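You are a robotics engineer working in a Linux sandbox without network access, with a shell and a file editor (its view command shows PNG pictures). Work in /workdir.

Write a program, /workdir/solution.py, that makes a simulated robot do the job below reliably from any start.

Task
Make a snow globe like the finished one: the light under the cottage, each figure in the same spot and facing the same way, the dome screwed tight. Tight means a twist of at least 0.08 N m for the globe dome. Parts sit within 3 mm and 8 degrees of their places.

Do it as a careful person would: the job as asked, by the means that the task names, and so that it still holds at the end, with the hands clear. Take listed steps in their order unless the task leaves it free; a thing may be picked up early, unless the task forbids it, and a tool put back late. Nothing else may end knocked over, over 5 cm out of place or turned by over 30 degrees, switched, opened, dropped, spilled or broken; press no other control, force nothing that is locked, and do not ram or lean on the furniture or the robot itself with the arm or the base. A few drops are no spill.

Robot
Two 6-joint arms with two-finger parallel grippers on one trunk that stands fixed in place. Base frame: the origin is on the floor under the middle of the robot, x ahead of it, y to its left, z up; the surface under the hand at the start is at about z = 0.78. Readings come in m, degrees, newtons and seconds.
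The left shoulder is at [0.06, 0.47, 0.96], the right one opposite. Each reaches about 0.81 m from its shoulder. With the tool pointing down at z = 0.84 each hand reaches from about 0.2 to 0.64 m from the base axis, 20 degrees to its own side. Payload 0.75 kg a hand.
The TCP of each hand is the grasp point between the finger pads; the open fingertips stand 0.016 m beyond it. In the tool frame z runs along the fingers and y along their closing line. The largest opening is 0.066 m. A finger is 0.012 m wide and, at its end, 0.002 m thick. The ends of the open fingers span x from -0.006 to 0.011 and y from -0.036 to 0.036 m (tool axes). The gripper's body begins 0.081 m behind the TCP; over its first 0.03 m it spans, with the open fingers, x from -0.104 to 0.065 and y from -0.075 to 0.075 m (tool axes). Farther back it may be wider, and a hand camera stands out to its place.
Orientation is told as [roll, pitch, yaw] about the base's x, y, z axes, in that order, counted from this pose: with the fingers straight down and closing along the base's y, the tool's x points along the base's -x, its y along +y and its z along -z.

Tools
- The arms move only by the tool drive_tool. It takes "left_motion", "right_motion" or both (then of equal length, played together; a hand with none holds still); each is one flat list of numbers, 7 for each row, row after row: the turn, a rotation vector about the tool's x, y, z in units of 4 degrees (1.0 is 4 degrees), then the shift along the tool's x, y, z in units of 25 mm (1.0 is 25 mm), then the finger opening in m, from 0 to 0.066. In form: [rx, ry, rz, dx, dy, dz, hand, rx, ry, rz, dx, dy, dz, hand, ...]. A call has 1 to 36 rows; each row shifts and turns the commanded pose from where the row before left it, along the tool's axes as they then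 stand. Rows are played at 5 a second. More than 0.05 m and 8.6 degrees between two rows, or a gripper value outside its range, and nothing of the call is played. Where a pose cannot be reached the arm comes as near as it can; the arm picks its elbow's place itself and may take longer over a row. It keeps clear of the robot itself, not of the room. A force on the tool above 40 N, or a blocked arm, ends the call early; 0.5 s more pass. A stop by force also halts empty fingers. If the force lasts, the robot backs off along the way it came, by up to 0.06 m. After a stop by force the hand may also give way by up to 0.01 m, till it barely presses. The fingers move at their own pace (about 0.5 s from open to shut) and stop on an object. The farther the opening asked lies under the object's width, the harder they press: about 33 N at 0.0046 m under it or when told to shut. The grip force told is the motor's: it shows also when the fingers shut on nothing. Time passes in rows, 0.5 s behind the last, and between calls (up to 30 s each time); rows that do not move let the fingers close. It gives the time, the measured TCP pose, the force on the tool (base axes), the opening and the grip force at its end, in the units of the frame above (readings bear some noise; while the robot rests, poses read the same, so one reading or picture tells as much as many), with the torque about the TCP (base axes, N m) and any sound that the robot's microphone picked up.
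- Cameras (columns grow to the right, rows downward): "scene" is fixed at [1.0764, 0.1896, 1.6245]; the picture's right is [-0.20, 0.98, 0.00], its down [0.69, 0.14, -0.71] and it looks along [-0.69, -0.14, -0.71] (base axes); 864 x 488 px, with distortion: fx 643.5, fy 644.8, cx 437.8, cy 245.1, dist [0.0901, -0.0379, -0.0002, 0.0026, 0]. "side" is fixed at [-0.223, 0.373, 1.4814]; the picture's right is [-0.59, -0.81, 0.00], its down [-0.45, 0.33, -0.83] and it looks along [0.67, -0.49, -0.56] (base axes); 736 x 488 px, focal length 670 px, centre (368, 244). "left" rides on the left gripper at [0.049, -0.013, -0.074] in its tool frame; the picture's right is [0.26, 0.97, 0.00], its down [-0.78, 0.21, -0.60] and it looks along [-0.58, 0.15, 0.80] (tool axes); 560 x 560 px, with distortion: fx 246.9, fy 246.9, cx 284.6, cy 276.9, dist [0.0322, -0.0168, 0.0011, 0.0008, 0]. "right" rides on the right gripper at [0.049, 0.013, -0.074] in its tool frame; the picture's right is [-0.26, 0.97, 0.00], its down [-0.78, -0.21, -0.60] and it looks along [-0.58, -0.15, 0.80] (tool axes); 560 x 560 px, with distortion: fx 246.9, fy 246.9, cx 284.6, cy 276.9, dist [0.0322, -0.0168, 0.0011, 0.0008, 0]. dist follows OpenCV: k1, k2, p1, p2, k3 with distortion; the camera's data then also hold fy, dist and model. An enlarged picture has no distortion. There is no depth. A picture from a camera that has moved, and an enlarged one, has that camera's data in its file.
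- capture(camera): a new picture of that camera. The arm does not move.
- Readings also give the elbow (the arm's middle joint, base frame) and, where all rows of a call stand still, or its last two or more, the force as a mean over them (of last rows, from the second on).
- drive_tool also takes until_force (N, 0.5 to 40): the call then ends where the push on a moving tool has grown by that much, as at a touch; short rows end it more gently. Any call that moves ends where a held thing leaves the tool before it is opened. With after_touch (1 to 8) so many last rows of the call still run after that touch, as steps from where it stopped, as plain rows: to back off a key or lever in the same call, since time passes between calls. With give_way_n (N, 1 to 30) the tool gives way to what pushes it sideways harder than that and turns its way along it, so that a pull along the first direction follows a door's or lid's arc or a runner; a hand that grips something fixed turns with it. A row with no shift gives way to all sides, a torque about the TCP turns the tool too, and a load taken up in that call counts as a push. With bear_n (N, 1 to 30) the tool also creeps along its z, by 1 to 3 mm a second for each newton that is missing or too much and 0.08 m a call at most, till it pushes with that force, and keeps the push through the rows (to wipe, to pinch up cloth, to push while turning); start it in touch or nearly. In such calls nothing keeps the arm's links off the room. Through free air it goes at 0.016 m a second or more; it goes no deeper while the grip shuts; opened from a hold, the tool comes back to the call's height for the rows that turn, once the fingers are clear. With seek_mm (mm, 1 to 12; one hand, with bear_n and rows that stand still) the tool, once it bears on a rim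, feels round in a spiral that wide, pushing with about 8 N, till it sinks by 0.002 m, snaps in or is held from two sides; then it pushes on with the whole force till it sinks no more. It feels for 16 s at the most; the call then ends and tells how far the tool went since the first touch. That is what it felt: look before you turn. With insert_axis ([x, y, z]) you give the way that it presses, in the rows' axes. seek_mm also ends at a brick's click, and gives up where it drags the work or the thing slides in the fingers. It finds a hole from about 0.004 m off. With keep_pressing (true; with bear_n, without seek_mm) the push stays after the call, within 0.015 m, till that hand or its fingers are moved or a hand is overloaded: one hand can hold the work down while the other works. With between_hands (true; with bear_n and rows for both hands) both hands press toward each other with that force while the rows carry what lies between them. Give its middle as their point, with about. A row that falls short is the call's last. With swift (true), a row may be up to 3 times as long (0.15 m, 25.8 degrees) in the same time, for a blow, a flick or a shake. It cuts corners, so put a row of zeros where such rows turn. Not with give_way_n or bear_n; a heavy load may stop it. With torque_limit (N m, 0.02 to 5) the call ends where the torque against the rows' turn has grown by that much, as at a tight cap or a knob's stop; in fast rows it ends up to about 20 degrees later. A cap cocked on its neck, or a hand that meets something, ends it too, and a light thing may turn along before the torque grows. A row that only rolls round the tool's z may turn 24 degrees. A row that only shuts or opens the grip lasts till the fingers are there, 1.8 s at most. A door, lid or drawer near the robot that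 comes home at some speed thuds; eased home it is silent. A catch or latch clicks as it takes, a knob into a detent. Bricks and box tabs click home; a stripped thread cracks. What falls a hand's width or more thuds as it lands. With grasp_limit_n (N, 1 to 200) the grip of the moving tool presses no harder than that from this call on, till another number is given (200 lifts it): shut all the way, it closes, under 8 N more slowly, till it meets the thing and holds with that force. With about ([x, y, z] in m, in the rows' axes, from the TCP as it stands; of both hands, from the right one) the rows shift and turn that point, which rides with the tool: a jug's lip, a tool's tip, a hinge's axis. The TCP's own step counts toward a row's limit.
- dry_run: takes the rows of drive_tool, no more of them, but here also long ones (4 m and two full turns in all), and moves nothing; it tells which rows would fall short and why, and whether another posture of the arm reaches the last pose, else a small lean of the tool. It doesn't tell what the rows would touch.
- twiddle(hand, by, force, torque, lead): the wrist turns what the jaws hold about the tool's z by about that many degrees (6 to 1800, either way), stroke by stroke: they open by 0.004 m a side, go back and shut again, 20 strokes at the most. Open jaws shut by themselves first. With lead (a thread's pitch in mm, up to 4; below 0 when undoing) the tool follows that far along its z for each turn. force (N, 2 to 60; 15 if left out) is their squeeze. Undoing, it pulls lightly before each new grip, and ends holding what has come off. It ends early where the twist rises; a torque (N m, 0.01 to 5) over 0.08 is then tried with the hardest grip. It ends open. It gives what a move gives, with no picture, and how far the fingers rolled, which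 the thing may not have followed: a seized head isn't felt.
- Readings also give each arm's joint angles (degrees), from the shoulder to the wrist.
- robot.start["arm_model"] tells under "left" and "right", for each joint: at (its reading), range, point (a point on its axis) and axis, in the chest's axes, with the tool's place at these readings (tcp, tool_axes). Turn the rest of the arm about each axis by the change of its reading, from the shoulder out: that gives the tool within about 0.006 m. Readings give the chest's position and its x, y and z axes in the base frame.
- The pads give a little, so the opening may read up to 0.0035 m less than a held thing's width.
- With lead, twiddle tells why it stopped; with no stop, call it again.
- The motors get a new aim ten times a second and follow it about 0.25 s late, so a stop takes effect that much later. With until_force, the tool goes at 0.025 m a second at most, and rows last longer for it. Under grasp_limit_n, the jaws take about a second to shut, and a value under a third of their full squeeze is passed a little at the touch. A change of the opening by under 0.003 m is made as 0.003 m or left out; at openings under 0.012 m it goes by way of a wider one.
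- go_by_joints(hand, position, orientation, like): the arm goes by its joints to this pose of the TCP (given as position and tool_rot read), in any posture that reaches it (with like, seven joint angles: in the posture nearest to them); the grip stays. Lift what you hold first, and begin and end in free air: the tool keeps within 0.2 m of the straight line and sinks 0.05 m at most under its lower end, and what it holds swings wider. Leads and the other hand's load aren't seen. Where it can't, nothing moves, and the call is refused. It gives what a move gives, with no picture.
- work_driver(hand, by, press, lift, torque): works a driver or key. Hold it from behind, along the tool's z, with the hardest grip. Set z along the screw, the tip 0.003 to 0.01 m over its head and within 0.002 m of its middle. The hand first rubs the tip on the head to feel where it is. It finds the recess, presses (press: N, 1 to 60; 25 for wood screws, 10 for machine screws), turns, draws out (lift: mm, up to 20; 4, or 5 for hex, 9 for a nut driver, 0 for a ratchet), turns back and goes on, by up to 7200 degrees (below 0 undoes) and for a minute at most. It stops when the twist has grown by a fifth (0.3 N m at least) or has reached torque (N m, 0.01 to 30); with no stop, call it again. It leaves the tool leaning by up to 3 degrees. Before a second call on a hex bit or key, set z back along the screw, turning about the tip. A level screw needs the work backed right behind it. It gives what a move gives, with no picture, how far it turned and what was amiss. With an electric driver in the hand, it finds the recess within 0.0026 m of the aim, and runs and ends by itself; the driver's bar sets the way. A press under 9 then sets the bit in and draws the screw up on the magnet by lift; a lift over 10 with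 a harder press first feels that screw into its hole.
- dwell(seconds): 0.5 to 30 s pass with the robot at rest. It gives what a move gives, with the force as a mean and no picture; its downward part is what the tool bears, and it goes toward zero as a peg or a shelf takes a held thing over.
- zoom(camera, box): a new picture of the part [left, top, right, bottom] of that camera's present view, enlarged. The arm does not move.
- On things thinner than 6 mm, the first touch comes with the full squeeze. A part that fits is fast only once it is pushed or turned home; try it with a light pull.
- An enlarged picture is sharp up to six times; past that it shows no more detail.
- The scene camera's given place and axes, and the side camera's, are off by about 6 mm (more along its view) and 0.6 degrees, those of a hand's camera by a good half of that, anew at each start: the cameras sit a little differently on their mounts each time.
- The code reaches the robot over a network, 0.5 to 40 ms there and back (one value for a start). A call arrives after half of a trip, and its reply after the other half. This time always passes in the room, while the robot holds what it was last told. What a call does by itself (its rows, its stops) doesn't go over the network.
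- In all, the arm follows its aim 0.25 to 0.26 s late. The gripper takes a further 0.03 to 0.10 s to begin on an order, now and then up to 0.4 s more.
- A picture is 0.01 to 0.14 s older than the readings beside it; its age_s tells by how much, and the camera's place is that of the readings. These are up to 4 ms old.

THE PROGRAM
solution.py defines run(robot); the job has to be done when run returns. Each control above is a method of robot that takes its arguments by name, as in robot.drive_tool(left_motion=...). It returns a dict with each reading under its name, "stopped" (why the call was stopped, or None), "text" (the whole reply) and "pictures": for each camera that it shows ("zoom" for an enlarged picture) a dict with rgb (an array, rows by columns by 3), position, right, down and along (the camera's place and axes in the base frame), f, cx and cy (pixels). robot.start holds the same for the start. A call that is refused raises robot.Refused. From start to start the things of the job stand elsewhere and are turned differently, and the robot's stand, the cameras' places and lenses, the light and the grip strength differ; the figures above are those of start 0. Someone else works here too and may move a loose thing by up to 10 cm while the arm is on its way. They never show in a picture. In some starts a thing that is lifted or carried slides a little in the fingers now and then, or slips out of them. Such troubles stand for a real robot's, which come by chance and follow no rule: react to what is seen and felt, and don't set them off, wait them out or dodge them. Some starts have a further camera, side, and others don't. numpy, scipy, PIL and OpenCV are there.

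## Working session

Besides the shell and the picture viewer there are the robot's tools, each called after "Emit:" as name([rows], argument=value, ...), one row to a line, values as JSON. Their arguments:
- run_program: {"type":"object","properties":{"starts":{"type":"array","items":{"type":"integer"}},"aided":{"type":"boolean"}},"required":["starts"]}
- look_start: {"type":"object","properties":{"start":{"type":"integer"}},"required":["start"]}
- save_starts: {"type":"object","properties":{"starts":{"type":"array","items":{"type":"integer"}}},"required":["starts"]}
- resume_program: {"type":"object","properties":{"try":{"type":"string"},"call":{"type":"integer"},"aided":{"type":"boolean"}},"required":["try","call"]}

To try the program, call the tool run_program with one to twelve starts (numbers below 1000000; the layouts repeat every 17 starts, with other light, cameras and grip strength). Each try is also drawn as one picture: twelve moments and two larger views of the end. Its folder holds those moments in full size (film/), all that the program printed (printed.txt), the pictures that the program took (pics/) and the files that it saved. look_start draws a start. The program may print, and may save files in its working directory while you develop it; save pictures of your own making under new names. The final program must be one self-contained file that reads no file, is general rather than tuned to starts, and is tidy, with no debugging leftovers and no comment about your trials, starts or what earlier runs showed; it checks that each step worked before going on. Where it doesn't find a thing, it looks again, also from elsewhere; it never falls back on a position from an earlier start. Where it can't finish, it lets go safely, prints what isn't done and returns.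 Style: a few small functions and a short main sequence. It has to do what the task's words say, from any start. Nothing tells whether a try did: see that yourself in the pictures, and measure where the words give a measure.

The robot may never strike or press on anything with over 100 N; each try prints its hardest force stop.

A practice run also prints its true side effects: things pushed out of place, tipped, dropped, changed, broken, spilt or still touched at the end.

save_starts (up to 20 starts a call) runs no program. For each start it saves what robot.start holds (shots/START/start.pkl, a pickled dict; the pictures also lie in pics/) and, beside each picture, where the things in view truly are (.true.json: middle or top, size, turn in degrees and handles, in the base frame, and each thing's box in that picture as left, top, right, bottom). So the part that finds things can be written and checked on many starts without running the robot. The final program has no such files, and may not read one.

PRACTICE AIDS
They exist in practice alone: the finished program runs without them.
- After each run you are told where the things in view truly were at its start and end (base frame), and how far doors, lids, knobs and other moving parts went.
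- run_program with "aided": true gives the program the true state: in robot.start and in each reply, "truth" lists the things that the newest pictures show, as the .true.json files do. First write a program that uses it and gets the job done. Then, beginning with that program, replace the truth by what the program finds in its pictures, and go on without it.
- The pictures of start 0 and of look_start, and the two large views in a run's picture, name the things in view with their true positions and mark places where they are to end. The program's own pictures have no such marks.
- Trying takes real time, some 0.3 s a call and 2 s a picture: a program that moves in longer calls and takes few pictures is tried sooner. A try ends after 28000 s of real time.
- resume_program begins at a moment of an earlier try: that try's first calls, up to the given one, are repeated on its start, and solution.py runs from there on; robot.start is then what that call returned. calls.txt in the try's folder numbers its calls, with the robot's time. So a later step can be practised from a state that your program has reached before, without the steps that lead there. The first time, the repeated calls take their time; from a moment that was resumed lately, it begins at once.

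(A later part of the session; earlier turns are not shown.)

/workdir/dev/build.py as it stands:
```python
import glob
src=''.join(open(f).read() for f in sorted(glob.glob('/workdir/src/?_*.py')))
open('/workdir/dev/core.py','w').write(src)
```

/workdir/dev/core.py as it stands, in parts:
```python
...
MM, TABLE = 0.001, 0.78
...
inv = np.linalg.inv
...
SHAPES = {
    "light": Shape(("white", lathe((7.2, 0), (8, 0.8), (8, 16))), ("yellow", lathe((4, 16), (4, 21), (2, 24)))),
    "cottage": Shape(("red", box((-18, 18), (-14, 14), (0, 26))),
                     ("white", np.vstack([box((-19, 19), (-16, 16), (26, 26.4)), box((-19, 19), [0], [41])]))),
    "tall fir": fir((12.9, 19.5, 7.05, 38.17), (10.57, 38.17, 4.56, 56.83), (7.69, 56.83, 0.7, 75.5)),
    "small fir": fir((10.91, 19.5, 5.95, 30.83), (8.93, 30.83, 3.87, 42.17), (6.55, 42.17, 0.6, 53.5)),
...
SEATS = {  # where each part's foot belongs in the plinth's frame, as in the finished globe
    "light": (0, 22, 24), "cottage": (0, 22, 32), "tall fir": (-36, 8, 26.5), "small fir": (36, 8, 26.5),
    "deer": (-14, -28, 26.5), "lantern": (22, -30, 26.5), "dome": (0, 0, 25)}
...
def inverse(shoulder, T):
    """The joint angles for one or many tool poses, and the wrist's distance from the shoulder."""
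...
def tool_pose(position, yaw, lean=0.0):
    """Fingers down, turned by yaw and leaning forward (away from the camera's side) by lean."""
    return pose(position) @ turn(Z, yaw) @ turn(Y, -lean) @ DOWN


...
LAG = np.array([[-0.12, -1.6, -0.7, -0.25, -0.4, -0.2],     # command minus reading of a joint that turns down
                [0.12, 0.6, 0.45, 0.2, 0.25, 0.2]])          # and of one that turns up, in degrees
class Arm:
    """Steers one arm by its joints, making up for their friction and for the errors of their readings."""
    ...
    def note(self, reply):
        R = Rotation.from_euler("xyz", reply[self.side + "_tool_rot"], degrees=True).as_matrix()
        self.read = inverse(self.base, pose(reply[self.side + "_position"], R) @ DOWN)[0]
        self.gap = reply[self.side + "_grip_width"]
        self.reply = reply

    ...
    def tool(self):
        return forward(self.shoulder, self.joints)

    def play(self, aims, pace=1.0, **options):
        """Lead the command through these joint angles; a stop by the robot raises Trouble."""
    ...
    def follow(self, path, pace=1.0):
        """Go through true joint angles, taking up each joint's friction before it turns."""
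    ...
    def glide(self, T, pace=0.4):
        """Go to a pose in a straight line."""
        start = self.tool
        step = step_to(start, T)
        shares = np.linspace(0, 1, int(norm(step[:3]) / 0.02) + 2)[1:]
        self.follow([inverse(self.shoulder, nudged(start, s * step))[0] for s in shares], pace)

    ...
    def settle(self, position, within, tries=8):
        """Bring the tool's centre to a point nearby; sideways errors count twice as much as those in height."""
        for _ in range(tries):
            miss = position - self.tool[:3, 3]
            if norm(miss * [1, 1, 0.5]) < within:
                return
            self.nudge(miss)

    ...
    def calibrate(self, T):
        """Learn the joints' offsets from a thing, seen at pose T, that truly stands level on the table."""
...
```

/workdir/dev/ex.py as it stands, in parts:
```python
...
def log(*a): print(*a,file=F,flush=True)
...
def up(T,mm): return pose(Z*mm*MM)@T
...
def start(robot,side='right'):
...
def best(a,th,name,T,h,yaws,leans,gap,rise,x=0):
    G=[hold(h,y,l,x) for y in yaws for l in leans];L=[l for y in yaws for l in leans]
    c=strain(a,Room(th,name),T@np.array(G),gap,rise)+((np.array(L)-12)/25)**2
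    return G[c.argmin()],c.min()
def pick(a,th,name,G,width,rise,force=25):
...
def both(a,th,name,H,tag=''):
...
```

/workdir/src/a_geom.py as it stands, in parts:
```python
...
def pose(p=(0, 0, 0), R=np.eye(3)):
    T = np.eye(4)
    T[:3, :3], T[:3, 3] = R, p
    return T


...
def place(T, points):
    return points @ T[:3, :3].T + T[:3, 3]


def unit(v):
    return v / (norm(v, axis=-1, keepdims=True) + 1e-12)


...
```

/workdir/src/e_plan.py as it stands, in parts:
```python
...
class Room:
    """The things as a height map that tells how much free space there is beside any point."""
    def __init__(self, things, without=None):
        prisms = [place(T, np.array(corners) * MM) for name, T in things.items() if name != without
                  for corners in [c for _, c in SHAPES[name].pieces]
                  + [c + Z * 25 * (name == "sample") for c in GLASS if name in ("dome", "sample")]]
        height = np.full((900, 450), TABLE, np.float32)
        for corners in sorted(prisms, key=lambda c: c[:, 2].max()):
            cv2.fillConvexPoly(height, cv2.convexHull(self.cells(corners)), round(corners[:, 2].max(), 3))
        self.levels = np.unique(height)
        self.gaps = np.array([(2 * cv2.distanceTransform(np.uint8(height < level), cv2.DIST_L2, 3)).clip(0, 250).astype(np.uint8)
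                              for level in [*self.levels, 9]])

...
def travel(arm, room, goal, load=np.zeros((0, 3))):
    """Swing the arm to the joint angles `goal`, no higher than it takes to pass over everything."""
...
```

View /workdir/start0/pics/000_scene.png

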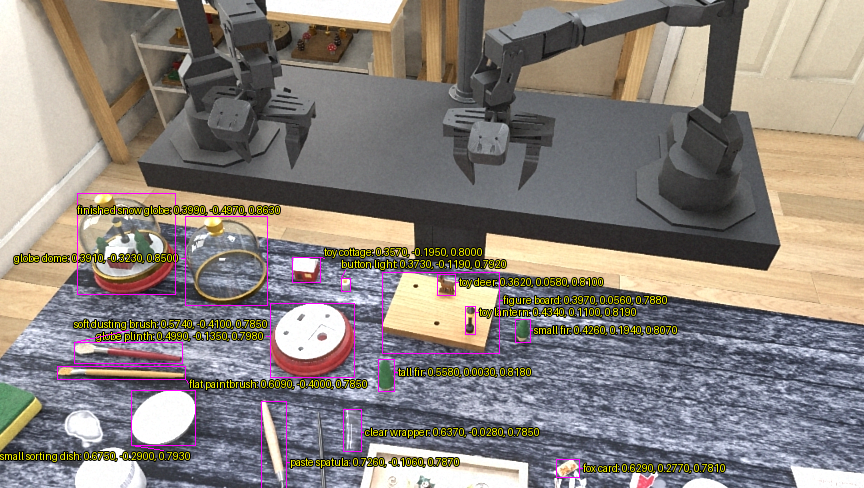

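View /workdir/dev/m1.png

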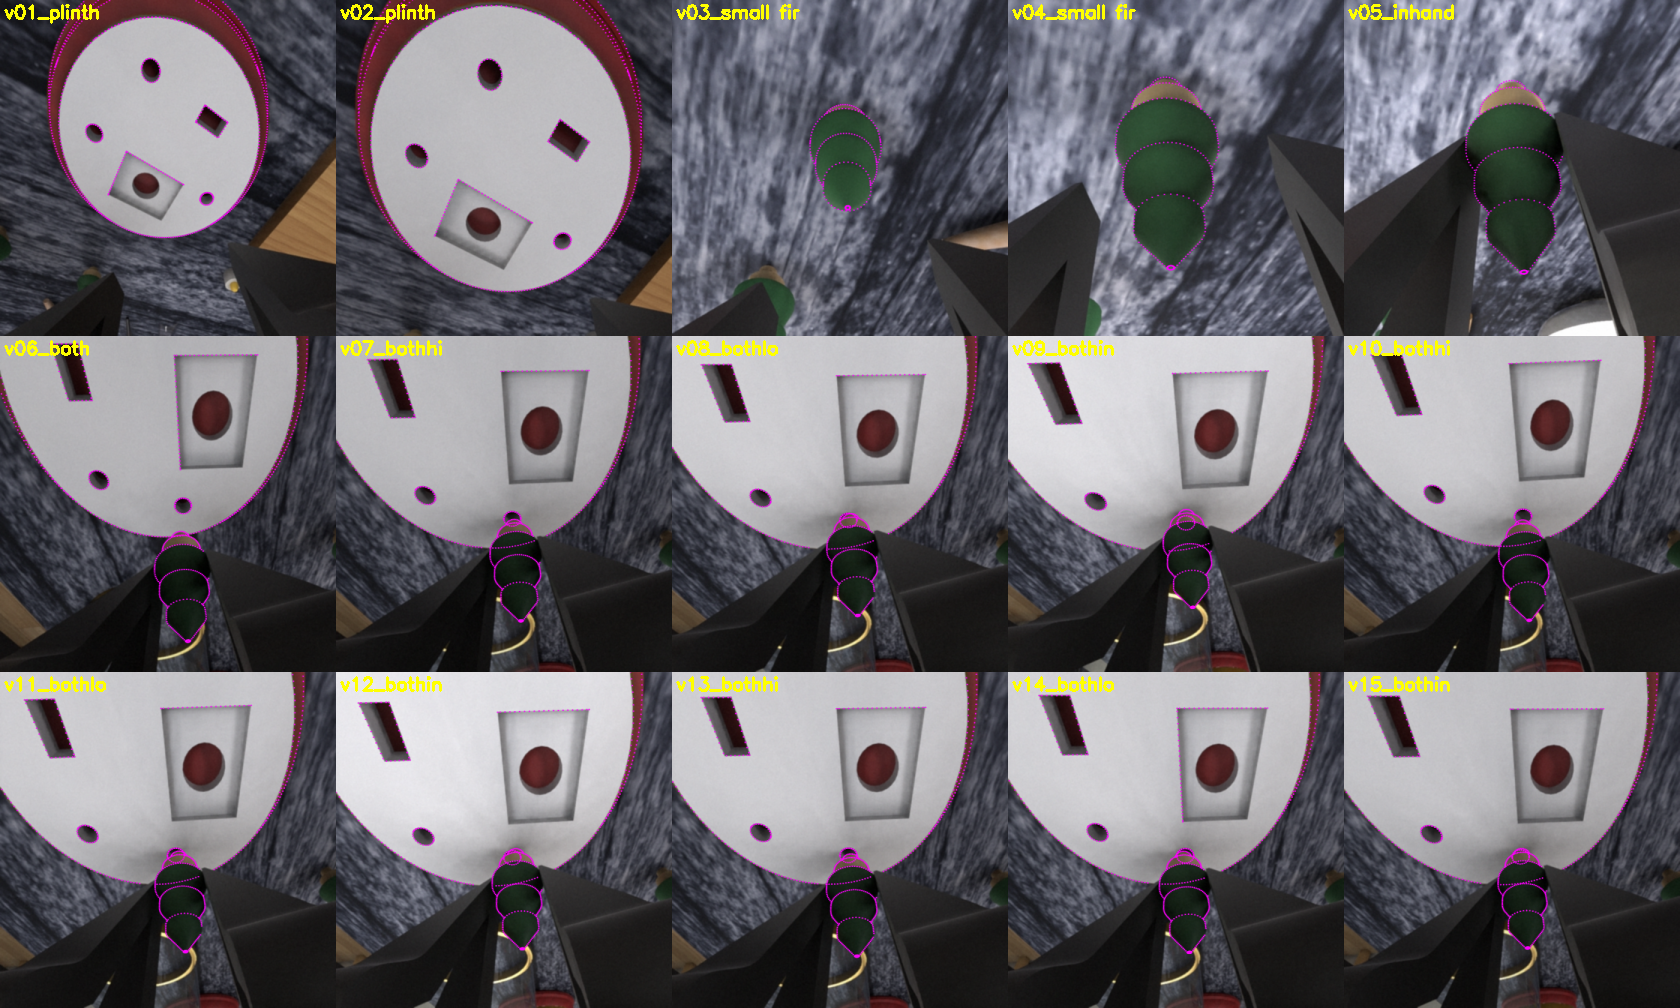

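```bash
cd /workdir; cat dev/data.py dev/dv.py dev/mont.py; ls runs; cat runs/013*/log.txt | head -70
```

```text
import pickle,glob
from core import *
NAMES={'globe plinth':'plinth','globe dome':'dome','figure board':'board','button light':'light','toy cottage':'cottage','tall fir':'tall fir','small fir':'small fir','toy deer':'deer','toy lantern':'lantern','finished snow globe':'sample'}
def truth_pose(t):
    T=pose([*t['centre'][:2],t['foot_top_z'][0]])@turn(Z,t['yaw'])
    if t['name']=='toy deer': T=T@pose([-.00075,0,0])
    return T
def runs(pat='../runs/0[01][92]_start1??'):
    for d in sorted(glob.glob(pat)):
        try: TR,log=pickle.load(open(d+'/out.pkl','rb'))
        except FileNotFoundError: continue
        for l in log: l['pic']['rgb']=cv2.imdecode(l['pic']['rgb'],1);l['zoom']='dist' not in l['pic']
        yield int(d.split('start')[1]),TR,log
import json,pickle,glob
from core import *
from mont import mont
def load(f):
    p=json.load(open(f+'.json'));p['rgb']=cv2.imread(f+'.png')[:,:,::-1].copy()
    return p
def draw(view,items,others=(),crop=None,size=500,gamma=1):
    """items: [(shape,T)]; crop to them"""
    P=[s.outline(T,view.eye,others)[0] for s,T in items]
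    uv=view.pixels(np.vstack(P))
    if crop is False: lo,w=np.zeros(2),view.size.max()
    else:
        lo,hi=uv.min(0).clip(0,view.size),uv.max(0).clip(0,view.size);w=(hi-lo).max()*1.2+10;lo=(lo+hi)/2-w/2
    s=size/w
    im=cv2.warpAffine((255*(view.rgb[:,:,::-1]/255)**gamma).astype(np.uint8),np.array([[s,0,-(lo[0]-.5)*s-.5],[0,s,-(lo[1]-.5)*s-.5]]),(size,size),flags=cv2.INTER_CUBIC)
    for u in (uv-lo)*s-.5: cv2.circle(im,tuple(np.round(u.clip(-999,9999)*16).astype(int)),10,(255,0,255),-1,cv2.LINE_AA,4)
    return im
def shift_search(view,shape,T,rng,others=()):
    o=shape.outline(T,view.eye,others);k=view.shows(o[0],-50);P,out=o[0][k][::2],o[1][k][::2]
    uv=view.pixels(P);n=unit(view.pixels(P+out*1e-4)-uv)
    d=((P-view.eye)@view.frame[:3,2]).mean();px=d/view.f[0]
    s=max(1.,0.25*MM/px)
    g=cv2.GaussianBlur(view.rgb,(0,0),s);b=np.sqrt(g.mean(2)+20)[...,None]
    gx=cv2.Sobel(g,-1,1,0)/b;gy=cv2.Sobel(g,-1,0,1)/b
    r=np.arange(-rng/px,rng/px,1.5*s);D=np.stack(np.meshgrid(r,r),-1).reshape(-1,2)
    sc=[]
    for Dk in np.array_split(D,len(D)//2000+1):
        m=(uv[None]+Dk[:,None]-.5).astype(np.float32)
        e=norm(cv2.remap(gx,m[...,0],m[...,1],1)*n[:,:1]+cv2.remap(gy,m[...,0],m[...,1],1)*n[:,1:],axis=2)
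        sc.append((e*e/(e*e+9)).mean(1))
    t=D[np.concatenate(sc).argmax()]*px
    return nudged(T,np.r_[view.frame[:3,:2]@t,0,0,0])
from scipy.spatial import cKDTree
from scipy.optimize import least_squares
def fit_shape(fn,par,free,obs,rounds=3,spacing=.5,verbose=True):
    """obs: list of [view,T,spread,(kwargs)]"""
    par=dict(par)
    for rd in range(rounds):
        E=[]
        for o in obs:
            sh=Shape(fn(**par,**(o[3] if len(o)>3 else {})),spacing)
            if o[2] is not None: o[1],q=refine(o[0],sh,o[1],o[2],(1.5 if rd==0 else .6)*MM)
            else: q=0
            ol=sh.outline(o[1],o[0].eye);ol=[a[o[0].shows(ol[0])] for a in ol]
            rr=(1.0 if rd==0 else .5 if rd==1 else .3)*MM
            off,w,px=edge_candidates(o[0],ol,rr);w=w*np.exp(-.5*(off/rr)**2);j=w.argmax(1);i=np.arange(len(j));k=w[i,j]>.3
            E.append((o[0].pixels(ol[0]+ol[1]*off[i,j][:,None])[k],px,q))
        def res(x):
            p={**par,**dict(zip(free,x))};r=[(x[:len(free)]-[par[k] for k in free])*.05]
            key=tuple(x[:len(free)])
            for n,(o,(uv,px,q)) in enumerate(zip(obs,E)):
                kw=o[3] if len(o)>3 else {}
                kk=(key,str(kw))
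                if kk not in cache: cache[kk]=Shape(fn(**p,**kw),spacing)
                sh=cache[kk]
                d=x[len(free)+6*n:][:6]
                sp=np.array(o[2] if o[2] is not None else [1e-6]*6)*np.r_[1e3,1e3,1e3,1,1,1]
                T=nudged(o[1],d*np.r_[MM,MM,MM,np.radians([1,1,1])])
                kk=(kk,n,tuple(d))
                if kk not in cache:
                    P,out=sh.outline(T,o[0].eye)[:2];a=o[0].pixels(P);nn=unit(o[0].pixels(P+out*1e-4)-a)
                    j=cKDTree(a).query(uv)[1];cache[kk]=((uv-a[j])*nn[j]).sum(1)*px*1e3*np.sign(nn[j]@[.6,.8])
                r+=[cache[kk],d/np.maximum(sp,1e-3)*.1]
            return np.concatenate(r)
        cache={}
        x=np.r_[[par[k] for k in free],np.zeros(6*len(obs))]
        for it in range(3):
            r0=res(x);J=np.array([(res(x+.05*e)-r0)/.05 for e in np.eye(len(x))]).T
            bad=(abs(J[:,:len(free)]).max(1,initial=0)>3)&(np.arange(len(r0))>=len(free))
            w=1/(1+(r0/(.3 if rd==0 else .1))**2);w[bad]=0;w[:len(free)]=1
            x=x-np.linalg.solve(J.T@(J*w[:,None])+1e-3*np.eye(len(x)),J.T@(w*r0));cache={}
        par.update(zip(free,map(float,x[:len(free)])))
        for n,o in enumerate(obs): o[1]=nudged(o[1],x[len(free)+6*n:][:6]*np.r_[MM,MM,MM,np.radians([1,1,1])])
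    if verbose: print({k:round(v,2) for k,v in par.items()},'med',np.median(abs(r0)).round(3),[round(float(e[2]),2) for e in E])
    return par
import cv2,sys,numpy as np
def mont(fs,out,cols,scale=1.0,labels=None):
    ims=[cv2.imread(f) if isinstance(f,str) else f for f in fs]
    ims=[cv2.resize(i,None,fx=scale,fy=scale,interpolation=cv2.INTER_AREA if scale<1 else cv2.INTER_CUBIC) for i in ims]
    h=max(i.shape[0] for i in ims);w=max(i.shape[1] for i in ims)
    rows=(len(ims)+cols-1)//cols
    M=np.zeros((rows*h,cols*w,3),np.uint8)
    for k,i in enumerate(ims):
        M[k//cols*h:k//cols*h+i.shape[0],k%cols*w:k%cols*w+i.shape[1]]=i
        if labels: cv2.putText(M,str(labels[k]),(k%cols*w+4,k//cols*h+18),0,0.6,(0,255,255),2)
    cv2.imwrite(out,M)
if __name__=='__main__':
    mont(sys.argv[4:],sys.argv[1],int(sys.argv[2]),float(sys.argv[3]),[f.split('/')[-1][:-4] for f in sys.argv[4:]])
002_start0
003_start0
004_start0
004_start3
006_start0
007_start0
007_start11
007_start23
008_start102
009_start102
010_start102
011_start102
012_start103
012_start104
012_start105
012_start106
012_start107
012_start108
012_start110
012_start113
012_start114
012_start116
012_start117
012_start118
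013_start106
camera [1.63 5.91 0.44]
plinth 0.7224144107586052 [ 2.62  1.06  0.11 -0.03  0.02 -1.35] [ 0.00  0.20  0.08  0.43 -1.45  0.04]
plinth 0.6971201253579566 [-0.50 -0.52 -0.20  0.15 -0.12  0.05] [ 0.01  0.17  0.08  0.41 -1.27  0.03]
cost 0.6700758813508163
seen small fir 0.74 [1.91 3.74 0.33]
seen small fir 0.62 [-0.82  0.29 -0.76]
at [-0.90 -0.39 -0.40 -0.30  0.03  0.05] 7.8
gap 0.0203 23.1
inhand 0.5 [-0.15  1.15 -0.25  1.32 -0.86 -0.65] 0.0203
cost 0.37099877372848383
 both  0.72 0.42 rel [ 1.55 -2.09 34.69] tilt [-0.08  0.75] H moved [ 0.23  0.63 -0.35  0.12 -0.34 -0.17] pl [ 384.11 -173.79  780.50]
--- offset [0.00 0.00]
 both hi 0.81 0.49 rel [-0.23  0.64 15.51] tilt [ 0.62 -0.02] H moved [-0.47 -0.21  0.11 -0.08  0.08 -0.29] pl [ 380.86 -174.26  779.97]
settled in 11.6
 both lo 0.83 0.49 rel [-2.31  1.21 12.28] tilt [ 0.73 -0.13] H moved [ 0.05  0.19  0.50 -0.05  0.19  0.05] pl [ 381.20 -174.51  779.73]
    10 [-0.01  0.26 10.75] lag [-0.12  0.54  0.32 -0.22  0.08  0.18] [2.2, 3.3, 4.1]
    8 [ 1.33 -0.08  8.62] lag [-0.14  0.30 -0.01 -0.14 -0.07 -0.05] [-8.9, -8.3, 1.9]
    6 [0.70 0.01 7.92] lag [-0.05  0.53  0.40 -0.21 -0.04 -0.13] [-2.1, -1.9, 4.0]
    4 [-0.36 -0.02  5.71] lag [-0.03  0.60  0.25 -0.22  0.12 -0.11] [1.3, 3.4, 6.2]
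    2 [ 0.41 -0.17  3.48] lag [-0.03  0.43 -0.37 -0.18 -0.02 -0.15] [-6.4, -4.9, 2.3]
    0 [ 0.69 -0.38  3.38] lag [ 0.03  0.73 -0.47 -0.10  0.08 -0.19] [-7.1, -5.9, 4.7]
 both in 0.86 0.46 rel [-0.32  0.35  3.68] tilt [0.11 0.24] H moved [ 0.67  0.04 -0.26 -0.14  0.16  0.14] pl [ 381.27 -174.03  779.52]
--- offset [1.20 0.00]
 both hi 0.83 0.51 rel [ 2.19 -0.57 14.12] tilt [-0.68  0.09] H moved [-0.57  0.26  0.12  0.13 -0.55 -0.16] pl [ 382.04 -172.88  779.82]
settled in 7.8
 both lo 0.82 0.48 rel [-0.64  1.41 12.03] tilt [-0.05 -0.19] H moved [-0.10 -0.15  0.00 -0.07  0.14 -0.12] pl [ 381.90 -172.63  779.77]
    10 [-0.00 -0.65 11.71] lag [ 0.08  0.60 -0.04 -0.22  0.26  0.23] [-2.3, -1.1, 3.8]
    8 [ 0.00 -0.63  9.90] lag [ 0.19  0.62 -0.43 -0.24  0.25  0.31] [-9.9, -9.8, 0.3]
    6 [ 1.58 -0.34  9.39] lag [ 0.23  0.68 -0.31 -0.20  0.22  0.17] [-9.8, -11.0, 1.9]
    4 [ 1.18 -0.37  9.46] lag [ 0.17  0.78  0.61  0.02 -0.01 -0.03] [-6.5, -8.2, 5.5]
    2 [ 1.20 -0.44  9.36] lag [ 0.18  0.98  0.70  0.17  0.03 -0.16] [1.2, -0.4, 9.4]
    0 [ 1.09 -0.49  9.35] lag [0.27 1.18 0.82 0.15 0.02 0.15] [3.9, 2.1, 13.4]
 both in 0.84 0.52 rel [-1.48  1.79  9.11] tilt [-0.16 -0.10] H moved [ 0.49 -0.34  0.25 -0.11  0.47  0.01] pl [ 381.80 -172.71  779.62]
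--- offset [0.00 1.20]
 both hi 0.83 0.49 rel [-0.92  0.96 14.67] tilt [ 0.08 -0.44] H moved [-0.42  0.35 -0.27 -0.14 -0.20  0.05] pl [ 381.83 -172.92  779.62]
settled in 5.0
 both lo 0.8 0.49 rel [-0.68 -1.02 11.53] tilt [ 0.03 -0.15] H moved [ 0.26  0.16 -0.13 -0.16  0.26 -0.05] pl [ 381.79 -172.79  779.66]
    10 [ 2.52  0.01 11.94] lag [-0.05  0.54 -0.29 -0.07  0.19  0.25] [-7.5, -8.6, 1.3]
    8 [-0.33 -0.70  9.60] lag [ 0.06  0.49  0.33 -0.02  0.20  0.25] [1.1, 2.1, 5.7]
    6 [0.46 0.06 8.49] lag [ 0.12  0.55 -0.46 -0.11  0.11  0.13] [-9.1, -10.4, 1.2]
    4 [ 0.80 -0.84  8.35] lag [ 0.16  0.55 -0.07 -0.01 -0.35  0.18] [-12.3, -13.3, 5.0]
    2 [ 0.94 -1.07  8.25] lag [ 0.30  0.80  0.09  0.05 -0.26  0.06] [1.3, 0.5, 9.0]
    0 [ 0.96 -1.47  8.04] lag [ 0.39  1.00  0.29  0.30 -0.25 -0.02] [-8.2, -10.2, 8.7]
 both in 0.83 0.44 rel [-0.27  0.51  7.73] tilt [-0.58 -0.04] H moved [ 0.05 -0.27  0.25  0.05  0.17 -0.01] pl [ 381.96 -172.71  779.73]
--- offset [-2.00 -0.00]
 both hi 0.84 0.51 rel [-0.56 -0.04 13.98] tilt [-0.39  0.15] H moved [-0.43  0.03 -0.18  0.10 -0.38  0.00] pl [ 382.04 -172.73  779.80]
settled in 11.6
 both lo 0.78 0.48 rel [ 1.08 -1.26 12.07] tilt [-0.59  0.17] H moved [ 0.03  0.17  0.01 -0.14 -0.06 -0.18] pl [ 381.92 -172.54  779.71]
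    10 [ 0.21 -0.72  9.75] lag [-0.02  0.34 -0.03 -0.20 -0.05  0.03] [-10.0, -8.5, 1.9]
    8 [ 1.73 -0.40  9.04] lag [ 0.15  0.37  0.04 -0.21 -0.12  0.04] [-10.2, -10.0, 0.2]
    6 [ 1.32 -0.58  7.65] lag [ 0.23  0.49  0.31 -0.13  0.22  0.22] [-2.9, -2.5, 3.4]
    4 [ 0.69 -0.48  7.05] lag [ 0.33  0.68  0.36 -0.17  0.30  0.30] [4.2, 3.2, 6.5]
    2 [-0.82 -0.03  3.62] lag [ 0.38  0.47  0.40 -0.30  0.22  0.23] [-4.3, -5.8, 1.8]
    0 [1.30 0.05 2.39] lag [ 0.29  0.33 -0.19 -0.18 -0.04  0.06] [-10.8, -12.7, 1.2]
 both in 0.84 0.42 rel [-0.17  0.25  2.28] tilt [-0.48  0.66] H moved [ 0.38  0.02  0.18 -0.17  0.74  0.10] pl [ 381.51 -172.73  779.48]
--- offset [-0.00 -2.00]
 both hi 0.8 0.45 rel [ 0.38 -0.43 14.05] tilt [-0.47 -0.04] H moved [ 0.02 -0.15 -0.36  0.02 -0.66 -0.24] pl [ 382.15 -170.87  779.79]
settled in 11.6
 both lo 0.83 0.53 rel [ 2.36  1.20 11.62] tilt [-0.74 -0.01] H moved [-0.16 -0.01  0.16  0.08 -0.07  0.04] pl [ 382.19 -170.79  779.68]
    10 [ 3.61 -0.09 11.82] lag [ 0.17  0.25  0.16 -0.24 -0.21  0.04] [-9.2, -10.6, 0.3]
    8 [ 1.11 -0.48  9.70] lag [ 0.25 -0.71  0.51 -0.22 -0.07  0.43] [8.1, 7.5, -0.6]
    6 [ 0.53 -0.16  9.20] lag [ 0.31  0.57  0.54 -0.28 -0.05  0.41] [-8.1, -7.4, 2.7]
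    4 [ 0.53 -0.16  9.20] lag [ 0.34  0.85  0.54 -0.28 -0.05  0.41] [0.2, -0.1, 8.7]
    2 [ 0.54 -0.23  9.19] lag [ 0.31  1.13  0.50 -0.14 -0.03  0.29] [-4.3, -4.7, 9.8]
    0 [ 0.54 -0.23  9.19] lag [ 0.35  1.40  0.50 -0.14 -0.03  0.29] [0.5, -0.1, 13.9]
 both in 0.81 0.49 rel [1.50 1.73 9.11] tilt [-0.63  0.11] H moved [-0.04 -0.05  0.04 -0.06  0.30  0.07] pl [ 382.28 -170.75  779.71]
```

```bash
cd /workdir; sed -i 's/(2 \* cv2.distanceTransform(np.uint8(height < level), cv2.DIST_L2, 3)).clip(0, 250).astype(np.uint8)/np.uint8(2 * cv2.distanceTransform(np.uint8(height < level), cv2.DIST_L2, 3).clip(0, 125))/' src/e_plan.py; python3 dev/build.py
cat > solution.py <<'E'
import sys
sys.path.insert(0,'/workdir/dev')
from ex import *
def run(robot):
    a,th=start(robot)
    name,h,w='small fir',21,.022
    G,c=best(a,th,name,th[name],h,range(0,360,15),[15],w+.018,.06);log('cost',c)
    H=pick(a,th,name,G,w,60)
    seat=lambda:th['plinth']@pose(np.array(SEATS[name])*MM)
    G2,c=best(a,th,name,seat(),h,range(0,360,15),[15],w+.01,.06);log('cost',c)
    spin=G2@inv(G)
    goal=lambda mm,d=0:pose(Z*mm*MM+d)@seat()@spin@inv(H)
    travel(a,Room(th),inverse(a.shoulder,goal(35))[0],place(H,SHAPES[name].corners[::9]))
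    H=both(a,th,name,H);th['plinth']=a.calibrate(th['plinth'])
    rad=unit((seat()[:3,3]-a.shoulder)*[1,1,0]);tan=np.cross(Z,rad)
    for d in (0*rad,2*rad,2*tan,-2*rad,-3*tan):
        d=d*MM;log('--- offset',d/MM@np.c_[rad,tan])
        a.glide(goal(20));a.glide(goal(15));H=both(a,th,name,H,'hi')
        p=lambda mm:a.tool[:3,3]+(seat()[:3,3]+Z*mm*MM+d-(a.tool@H)[:3,3])
        t=a.reply['time'];a.settle(p(12),.8*MM,4);log('settled in',round(a.reply['time']-t,1));H=both(a,th,name,H,'lo')
        t=a.reply['time']
        r=robot.drive_tool(right_motion=[0,0,0,0,0,0,a.opening]*5,bear_n=8,seek_mm=4,insert_axis=(-a.tool[2,:3]).tolist())
        a.note(r);log(round(r['time']-t,1),r['stopped'],r['text'][:700] if d@d==0 else r['text'].split('time')[0],r['right_ft_force'],'lag',a.aim-a.read)
        H=both(a,th,name,H,'in')
        a.aim=a.read+LAG.mean(0)
        a.glide(up(a.tool,16),.2);log('lag',a.aim-a.read,LAG[a.way,range(6)])
        a.aim=a.read+LAG[a.way,range(6)]
E
```

```text
(no output)
```

Emit:
run_program(starts=[106], aided=true)

```text
start 106: the program ran to its end; ended at 169 s after 86 calls; force stops 0; side effects: globe small fir is still touched; picture: runs/014_start106/film.png
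truly, at the start (base frame, m): globe plinth middle [0.38, -0.177, 0.798], turned -93.0 degrees; button light middle [0.461, -0.064, 0.792], turned 61.0 degrees; toy cottage middle [0.368, 0.146, 0.8], turned -46.0 degrees; tall fir middle [0.502, -0.263, 0.818], turned -57.0 degrees; small fir middle [0.513, -0.187, 0.807], turned 140.0 degrees; toy deer middle [0.332, 0.012, 0.81], turned -89.0 degrees; toy lantern middle [0.401, 0.069, 0.819], turned -89.0 degrees; globe dome middle [0.334, -0.36, 0.85], turned 131.0 degrees; figure board middle [0.367, 0.013, 0.788], turned -89.0 degrees; fox card middle [0.579, 0.227, 0.781], turned -48.0 degrees; frosted paper sprig middle [0.604, 0.251, 0.78], turned 45.0 degrees; clear wrapper middle [0.587, -0.078, 0.785], its own corners [[0.553, -0.074, 0.78], [0.561, -0.099, 0.78], [0.62, -0.075, 0.78], [0.615, -0.061, 0.781]], 72% lying open; paper deer cutout middle [0.627, 0.232, 0.781], turned 23.0 degrees; paper hat cutout middle [0.576, 0.328, 0.781], turned 101.0 degrees; paper baubles cutout middle [0.627, 0.307, 0.782], turned -131.0 degrees; plywood sledge shape middle [0.611, 0.342, 0.783], turned 70.0 degrees
truly, at the end (base frame, m): globe plinth middle [0.371, -0.179, 0.798], turned -105.0 degrees; button light middle [0.461, -0.064, 0.792], turned 61.0 degrees; toy cottage middle [0.368, 0.146, 0.8], turned -46.0 degrees; tall fir middle [0.502, -0.263, 0.818], turned -57.0 degrees; small fir middle [0.377, -0.184, 0.838], turned 127.0 degrees; toy deer middle [0.332, 0.012, 0.81], turned -89.0 degrees; toy lantern middle [0.401, 0.069, 0.819], turned -89.0 degrees; globe dome middle [0.334, -0.36, 0.85], turned 131.0 degrees; figure board middle [0.367, 0.013, 0.788], turned -89.0 degrees; clear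 wrapper middle [0.587, -0.078, 0.785], its own corners [[0.553, -0.074, 0.78], [0.561, -0.099, 0.78], [0.62, -0.075, 0.78], [0.615, -0.061, 0.781]], 72% lying open; paste spatula middle [0.676, -0.156, 0.787], turned -147.0 degrees; fine paintbrush middle [0.65, -0.1, 0.783], turned 23.0 degrees; small sorting dish middle [0.625, -0.34, 0.793], turned -90.0 degrees; soft dusting brush middle [0.524, -0.46, 0.785], turned -87.0 degrees; flat paintbrush middle [0.559, -0.45, 0.785], turned -82.0 degrees; finished snow globe middle [0.395, -0.548, 0.863], turned -75.0 degrees
```

```bash
cd /workdir; d=$(ls -d runs/* | tail -1); echo $d; tail -n +10 $d/log.txt
```

```text
runs/014_start106
cost 0.3710291649145118
 both  0.74 0.39 rel [-0.20 -1.56 37.51] tilt [0.18 1.15] H moved [ 1.04  0.51 -3.35  0.40 -0.25 -0.51] pl [ 383.77 -174.03  779.84]
--- offset [0.00 0.00]
 both hi 0.81 0.48 rel [-0.67  1.10 16.61] tilt [-0.91 -0.29] H moved [ 0.35  0.17 -1.04 -0.23 -1.35  0.12] pl [ 380.09 -173.86  779.66]
settled in 1.1
 both lo 0.85 0.52 rel [ 0.29 -0.17 12.01] tilt [-1.41 -0.26] H moved [-0.10  0.33 -0.57  0.15  0.02  0.18] pl [ 380.14 -173.84  779.91]
18.2 None time: 68.8
left_position: [0.3251, 0.5193, 1.0652]
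left_tool_rot: [-1.0, -16.2, 10.5]
left_ft_force: [2.6, -0.3, -0.6]
left_mean force: [1.98, 0.23, 0.01]
left_torque: [-0.03, -0.03, 0.02]
left_grip_width: 0.0661
left_finger_force: 0.2
left_joint angles: [-11.5, -27.6, 0.0, 116.9, 1.3, 74.5, -1.3]
left_elbow: [-0.0238, 0.4531, 1.2531]
right_position: [0.3817, -0.2166, 0.8356]
right_tool_rot: [1.1, -18.2, -78.9]
right_ft_force: [12.1, 3.3, 13.4]
right_mean force: [2.66, -0.27, 12.42]
right_torque: [-0.41, 0.26, -0.16]
right_grip_width: 0.0203
right_finger_force: 22.6
right_joint angles: [45.7, 27.8, 0.0, 97.3, -17.1, 65.5, 133.0]
right_elbow: [0.1939, -0.3319, 1.1981]
right joints allow a tur [12.1, 3.3, 13.4] lag [-0.86  0.01 -2.07  1.62  2.48 -1.82]
 both in 0.82 0.36 rel [ 2.01  2.20 -6.11] tilt [ 4.62 -3.16] H moved [-2.16  0.97  4.59 -3.35  5.91  2.16] pl [ 377.03 -177.18  779.68]
lag [-0.64 -2.72 -1.43 -1.34  1.14  0.08] [ 0.12 -1.60 -0.70  0.20  0.25 -0.20]
--- offset [ 2.00 -0.00]
 both hi 0.82 0.33 rel [ 2.01 10.02 15.68] tilt [-1.60 -0.14] H moved [ 0.36  1.02 -1.43  0.18 -1.54  0.19] pl [ 370.96 -172.99  779.47]
settled in 2.1
 both lo 0.85 0.33 rel [-1.26  0.87 13.28] tilt [-6.02  0.12] H moved [-0.01 -0.64 -1.46  1.82 -3.22 -0.17] pl [ 370.86 -172.91  779.32]
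8.2 stopped in row 5 (right hand): it sank and bears again, or is held from two sides; the commanded pose is now the measured one  [-4.3, -3.7, -0.5] lag [-0.88 -2.24  0.30  0.06  2.14 -1.29]
 both in 0.8 0.12 rel [-12.19  -1.13  -2.18] tilt [-3.52 -1.23] H moved [-1.45 -1.01  1.62 -1.04  1.05  0.19] pl [ 370.47 -173.29  779.14]
lag [-0.05 -1.75 -0.56 -0.07 -0.02  0.14] [-0.12 -1.60 -0.70  0.20  0.25 -0.20]
--- offset [-0.00  2.00]
 both hi 0.82 0.13 rel [ 1.09  0.30 11.40] tilt [-0.77 -1.85] H moved [-1.99 -0.10  2.80 -1.18 -1.39  0.48] pl [ 370.99 -173.46  779.64]
settled in 4.0
 both lo 0.79 0.11 rel [-1.75 -1.57 10.96] tilt [ 2.11 -2.37] H moved [ 0.72  0.66  0.71 -1.27  2.44  0.38] pl [ 370.97 -173.15  779.70]
19.3 None  [5.1, -3.8, 12.0] lag [ 0.13 -1.66 -4.47  1.48  7.86 -2.40]
 both in 0.81 0.09 rel [-2.61  5.21 -9.41] tilt [ 5.73 -3.57] H moved [-1.02 -1.32  1.52  1.31  0.73 -0.41] pl [ 370.29 -173.42  779.60]
lag [-0.67 -3.29 -1.11 -0.88 -0.17 -0.23] [-0.12 -1.60 -0.70  0.20  0.25 -0.20]
--- offset [-2.00  0.00]
 both hi 0.83 0.08 rel [-1.26 -2.06 12.47] tilt [3.74 0.47] H moved [ 2.43  0.71 -0.66 -0.76  4.17  0.21] pl [ 371.05 -173.13  779.39]
settled in 4.0
 both lo 0.86 0.1 rel [-0.41 -2.95 11.19] tilt [7.44 4.27] H moved [ 2.08 -0.98 -0.11  2.06  4.59 -0.89] pl [ 371.05 -173.13  779.30]
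19.6 None  [6.8, 17.0, 11.8] lag [-0.45 -3.58 -0.93  0.18  5.20 -1.23]
 both in 0.82 0.09 rel [-15.39  -1.28 -10.84] tilt [16.17  4.99] H moved [ 2.01 -0.77  0.62  0.20  6.53 -0.19] pl [ 370.90 -173.57  779.08]
lag [ 0.69 -2.64 -1.61  0.62  0.60  0.31] [-0.12 -1.60 -0.70  0.20  0.25 -0.20]
--- offset [-0.00 -3.00]
 both hi 0.86 0.09 rel [-0.87  1.71 15.00] tilt [-2.84  0.42] H moved [ 0.52  1.10 -1.27  1.10 -2.64 -0.62] pl [ 371.13 -172.88  778.71]
settled in 4.1
 both lo 0.86 0.08 rel [ 5.12  2.81 10.25] tilt [-0.93  0.04] H moved [-0.68  0.07  2.41 -1.12  1.74  0.53] pl [ 371.21 -172.90  778.66]
16.1 None  [-7.4, -3.3, 13.1] lag [-0.71 -4.02  0.86 -0.00  2.79 -1.48]
 both in 0.75 0.09 rel [-13.51   2.67 -10.41] tilt [ 2.64 -0.26] H moved [-0.13 -0.32  1.74 -0.01  2.15  0.06] pl [ 371.18 -175.76  778.55]
lag [ 0.35 -3.21 -0.59  0.10  1.19 -0.53] [ 0.12 -1.60 -0.70  0.20  0.25 -0.20]
```

```bash
cd /workdir; d=runs/014_start106; head -10 $d/log.txt; cat $d/calls.txt | grep -n seek | cut -c1-300; python3 dev/mont.py dev/m1.png 5 0.6 $d/v0[5-9]*.png $d/v1[0-4]*.png
```

```text
camera [1.61 5.78 0.26]
plinth 0.7184379232760753 [ 2.94  0.93  0.11 -0.03  0.02 -1.32] [ 0.00  0.24  0.11  0.39 -1.52  0.03]
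plinth 0.692165587719404 [-0.50 -0.27 -0.18  0.10 -0.12  0.02] [ 0.01  0.22  0.11  0.41 -1.38  0.03]
cost 0.6711342958056932
seen small fir 0.76 [ 1.52  3.82 -0.48]
seen small fir 0.61 [-1.21 -0.15 -0.45]
at [ 0.39  0.62  2.52 -0.04 -0.22  0.10] 7.7
gap 0.0203 23.0
inhand 0.38 [-2.23 -0.47  3.47 -0.00  1.04  0.30] 0.0203
cost 0.3710291649145118
```

View /workdir/dev/m1.png

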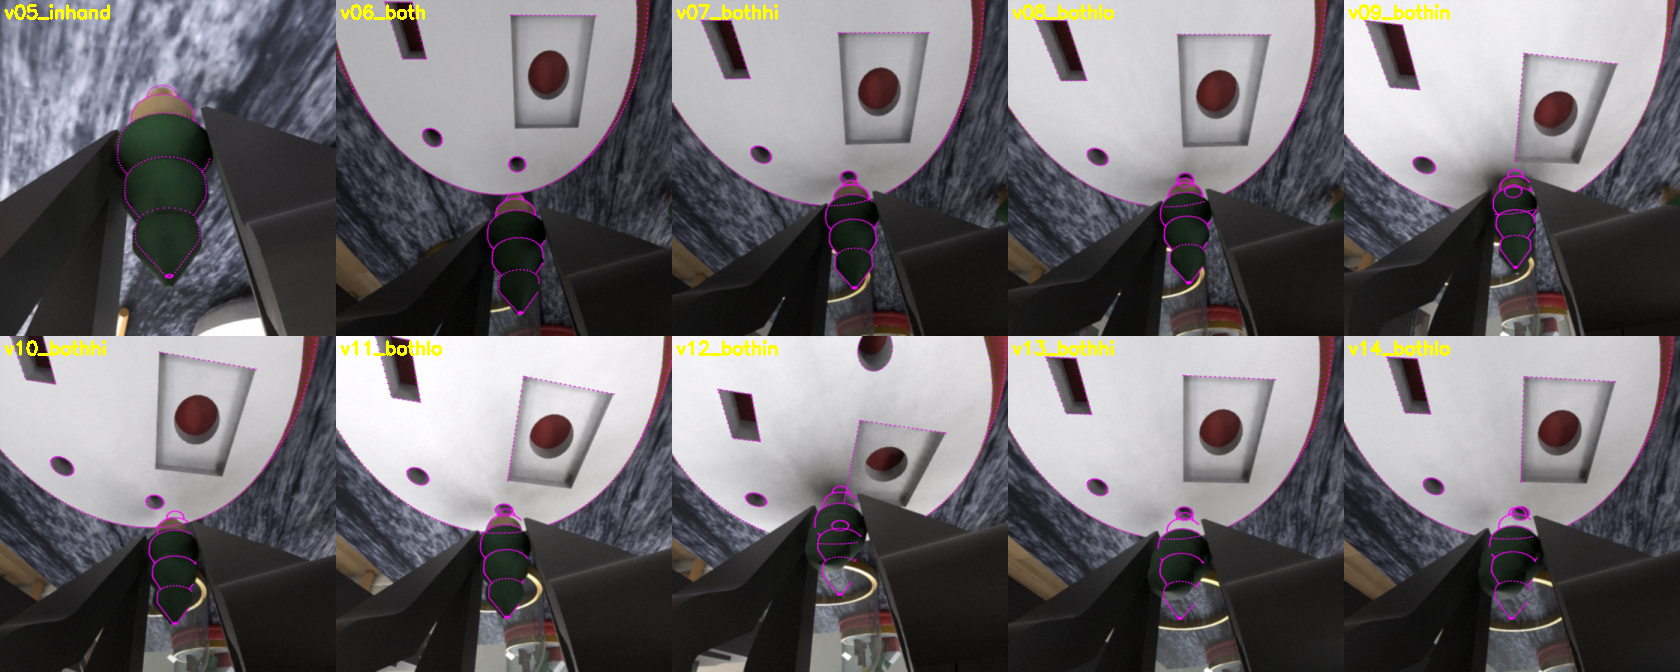

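```bash
cd /workdir; cat > solution.py <<'E'
import sys
sys.path.insert(0,'/workdir/dev')
from ex import *
def run(robot):
    A={h:Arm(robot,h) for h in('left','right')}
    a=A['right']
    T=tool_pose([.38,-.2,.90],40,15)
    a.follow([inverse(a.shoulder,up(T,40))[0]]);a.glide(T)
    def show(tag):
        r=a.reply;j=np.array(r['right_joint angles'])
        log(tag,'t',r['time'],'aim',a.aim-q0,'read',a.read-q0,'j',j-j0,'p',(a.tool[:3,3]-p0)/MM@B,'F',r['right_ft_force'])
    q0=a.read.copy();j0=np.array(a.reply['right_joint angles']);p0=a.tool[:3,3].copy()
    rad=unit((p0-a.shoulder)*[1,1,0]);B=np.c_[rad,np.cross(Z,rad),Z]
    show('0')
    for k in range(3): a.play([a.aim]);show('still')
    for k in range(12): a.play([a.aim+[0,.08,0,0,0,0]]);show('upper+')
    for k in range(12): a.play([a.aim+[0,0,.12,0,0,0]]);show('elbow+')
    for k in range(8): a.play([a.aim+[.06,0,0,0,0,0]]);show('waist+')
    for k in range(10): a.play([a.aim+[0,0,0,0,.15,0]]);show('wrist+')
    for k in range(10): a.play([a.aim+[0,0,0,0,-.15,0]]);show('wrist-')
E
```

```text
(no output)
```

Emit:
run_program(starts=[106], aided=true)

```text
start 106: the program ran to its end; ended at 45 s after 57 calls; force stops 0; side effects: none; picture: runs/015_start106/film.png
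truly, at the start (base frame, m): globe plinth middle [0.38, -0.177, 0.798], turned -93.0 degrees; button light middle [0.461, -0.064, 0.792], turned 61.0 degrees; toy cottage middle [0.368, 0.146, 0.8], turned -46.0 degrees; tall fir middle [0.502, -0.263, 0.818], turned -57.0 degrees; small fir middle [0.513, -0.187, 0.807], turned 140.0 degrees; toy deer middle [0.332, 0.012, 0.81], turned -89.0 degrees; toy lantern middle [0.401, 0.069, 0.819], turned -89.0 degrees; globe dome middle [0.334, -0.36, 0.85], turned 131.0 degrees; figure board middle [0.367, 0.013, 0.788], turned -89.0 degrees; fox card middle [0.579, 0.227, 0.781], turned -48.0 degrees; frosted paper sprig middle [0.604, 0.251, 0.78], turned 45.0 degrees; clear wrapper middle [0.587, -0.078, 0.785], its own corners [[0.553, -0.074, 0.78], [0.561, -0.099, 0.78], [0.62, -0.075, 0.78], [0.615, -0.061, 0.781]], 72% lying open; paper deer cutout middle [0.627, 0.232, 0.781], turned 23.0 degrees; paper hat cutout middle [0.576, 0.328, 0.781], turned 101.0 degrees; paper baubles cutout middle [0.627, 0.307, 0.782], turned -131.0 degrees; plywood sledge shape middle [0.611, 0.342, 0.783], turned 70.0 degrees
truly, at the end (base frame, m): globe plinth middle [0.38, -0.177, 0.798], turned -93.0 degrees; button light middle [0.461, -0.064, 0.792], turned 61.0 degrees; toy cottage middle [0.368, 0.146, 0.8], turned -46.0 degrees; tall fir middle [0.502, -0.263, 0.818], turned -57.0 degrees; small fir middle [0.513, -0.187, 0.807], turned 140.0 degrees; toy deer middle [0.332, 0.012, 0.81], turned -89.0 degrees; toy lantern middle [0.401, 0.069, 0.819], turned -89.0 degrees; globe dome middle [0.334, -0.36, 0.85], turned 131.0 degrees; figure board middle [0.367, 0.013, 0.788], turned -89.0 degrees; clear wrapper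 middle [0.587, -0.078, 0.785], its own corners [[0.553, -0.074, 0.78], [0.561, -0.099, 0.78], [0.62, -0.075, 0.78], [0.615, -0.061, 0.781]], 72% lying open; paste spatula middle [0.676, -0.156, 0.787], turned -147.0 degrees; small sorting dish middle [0.625, -0.34, 0.793], turned -90.0 degrees; fine paintbrush middle [0.65, -0.1, 0.783], turned 23.0 degrees; soft dusting brush middle [0.524, -0.46, 0.785], turned -87.0 degrees; flat paintbrush middle [0.559, -0.45, 0.785], turned -82.0 degrees; finished snow globe middle [0.395, -0.548, 0.863], turned -75.0 degrees
```

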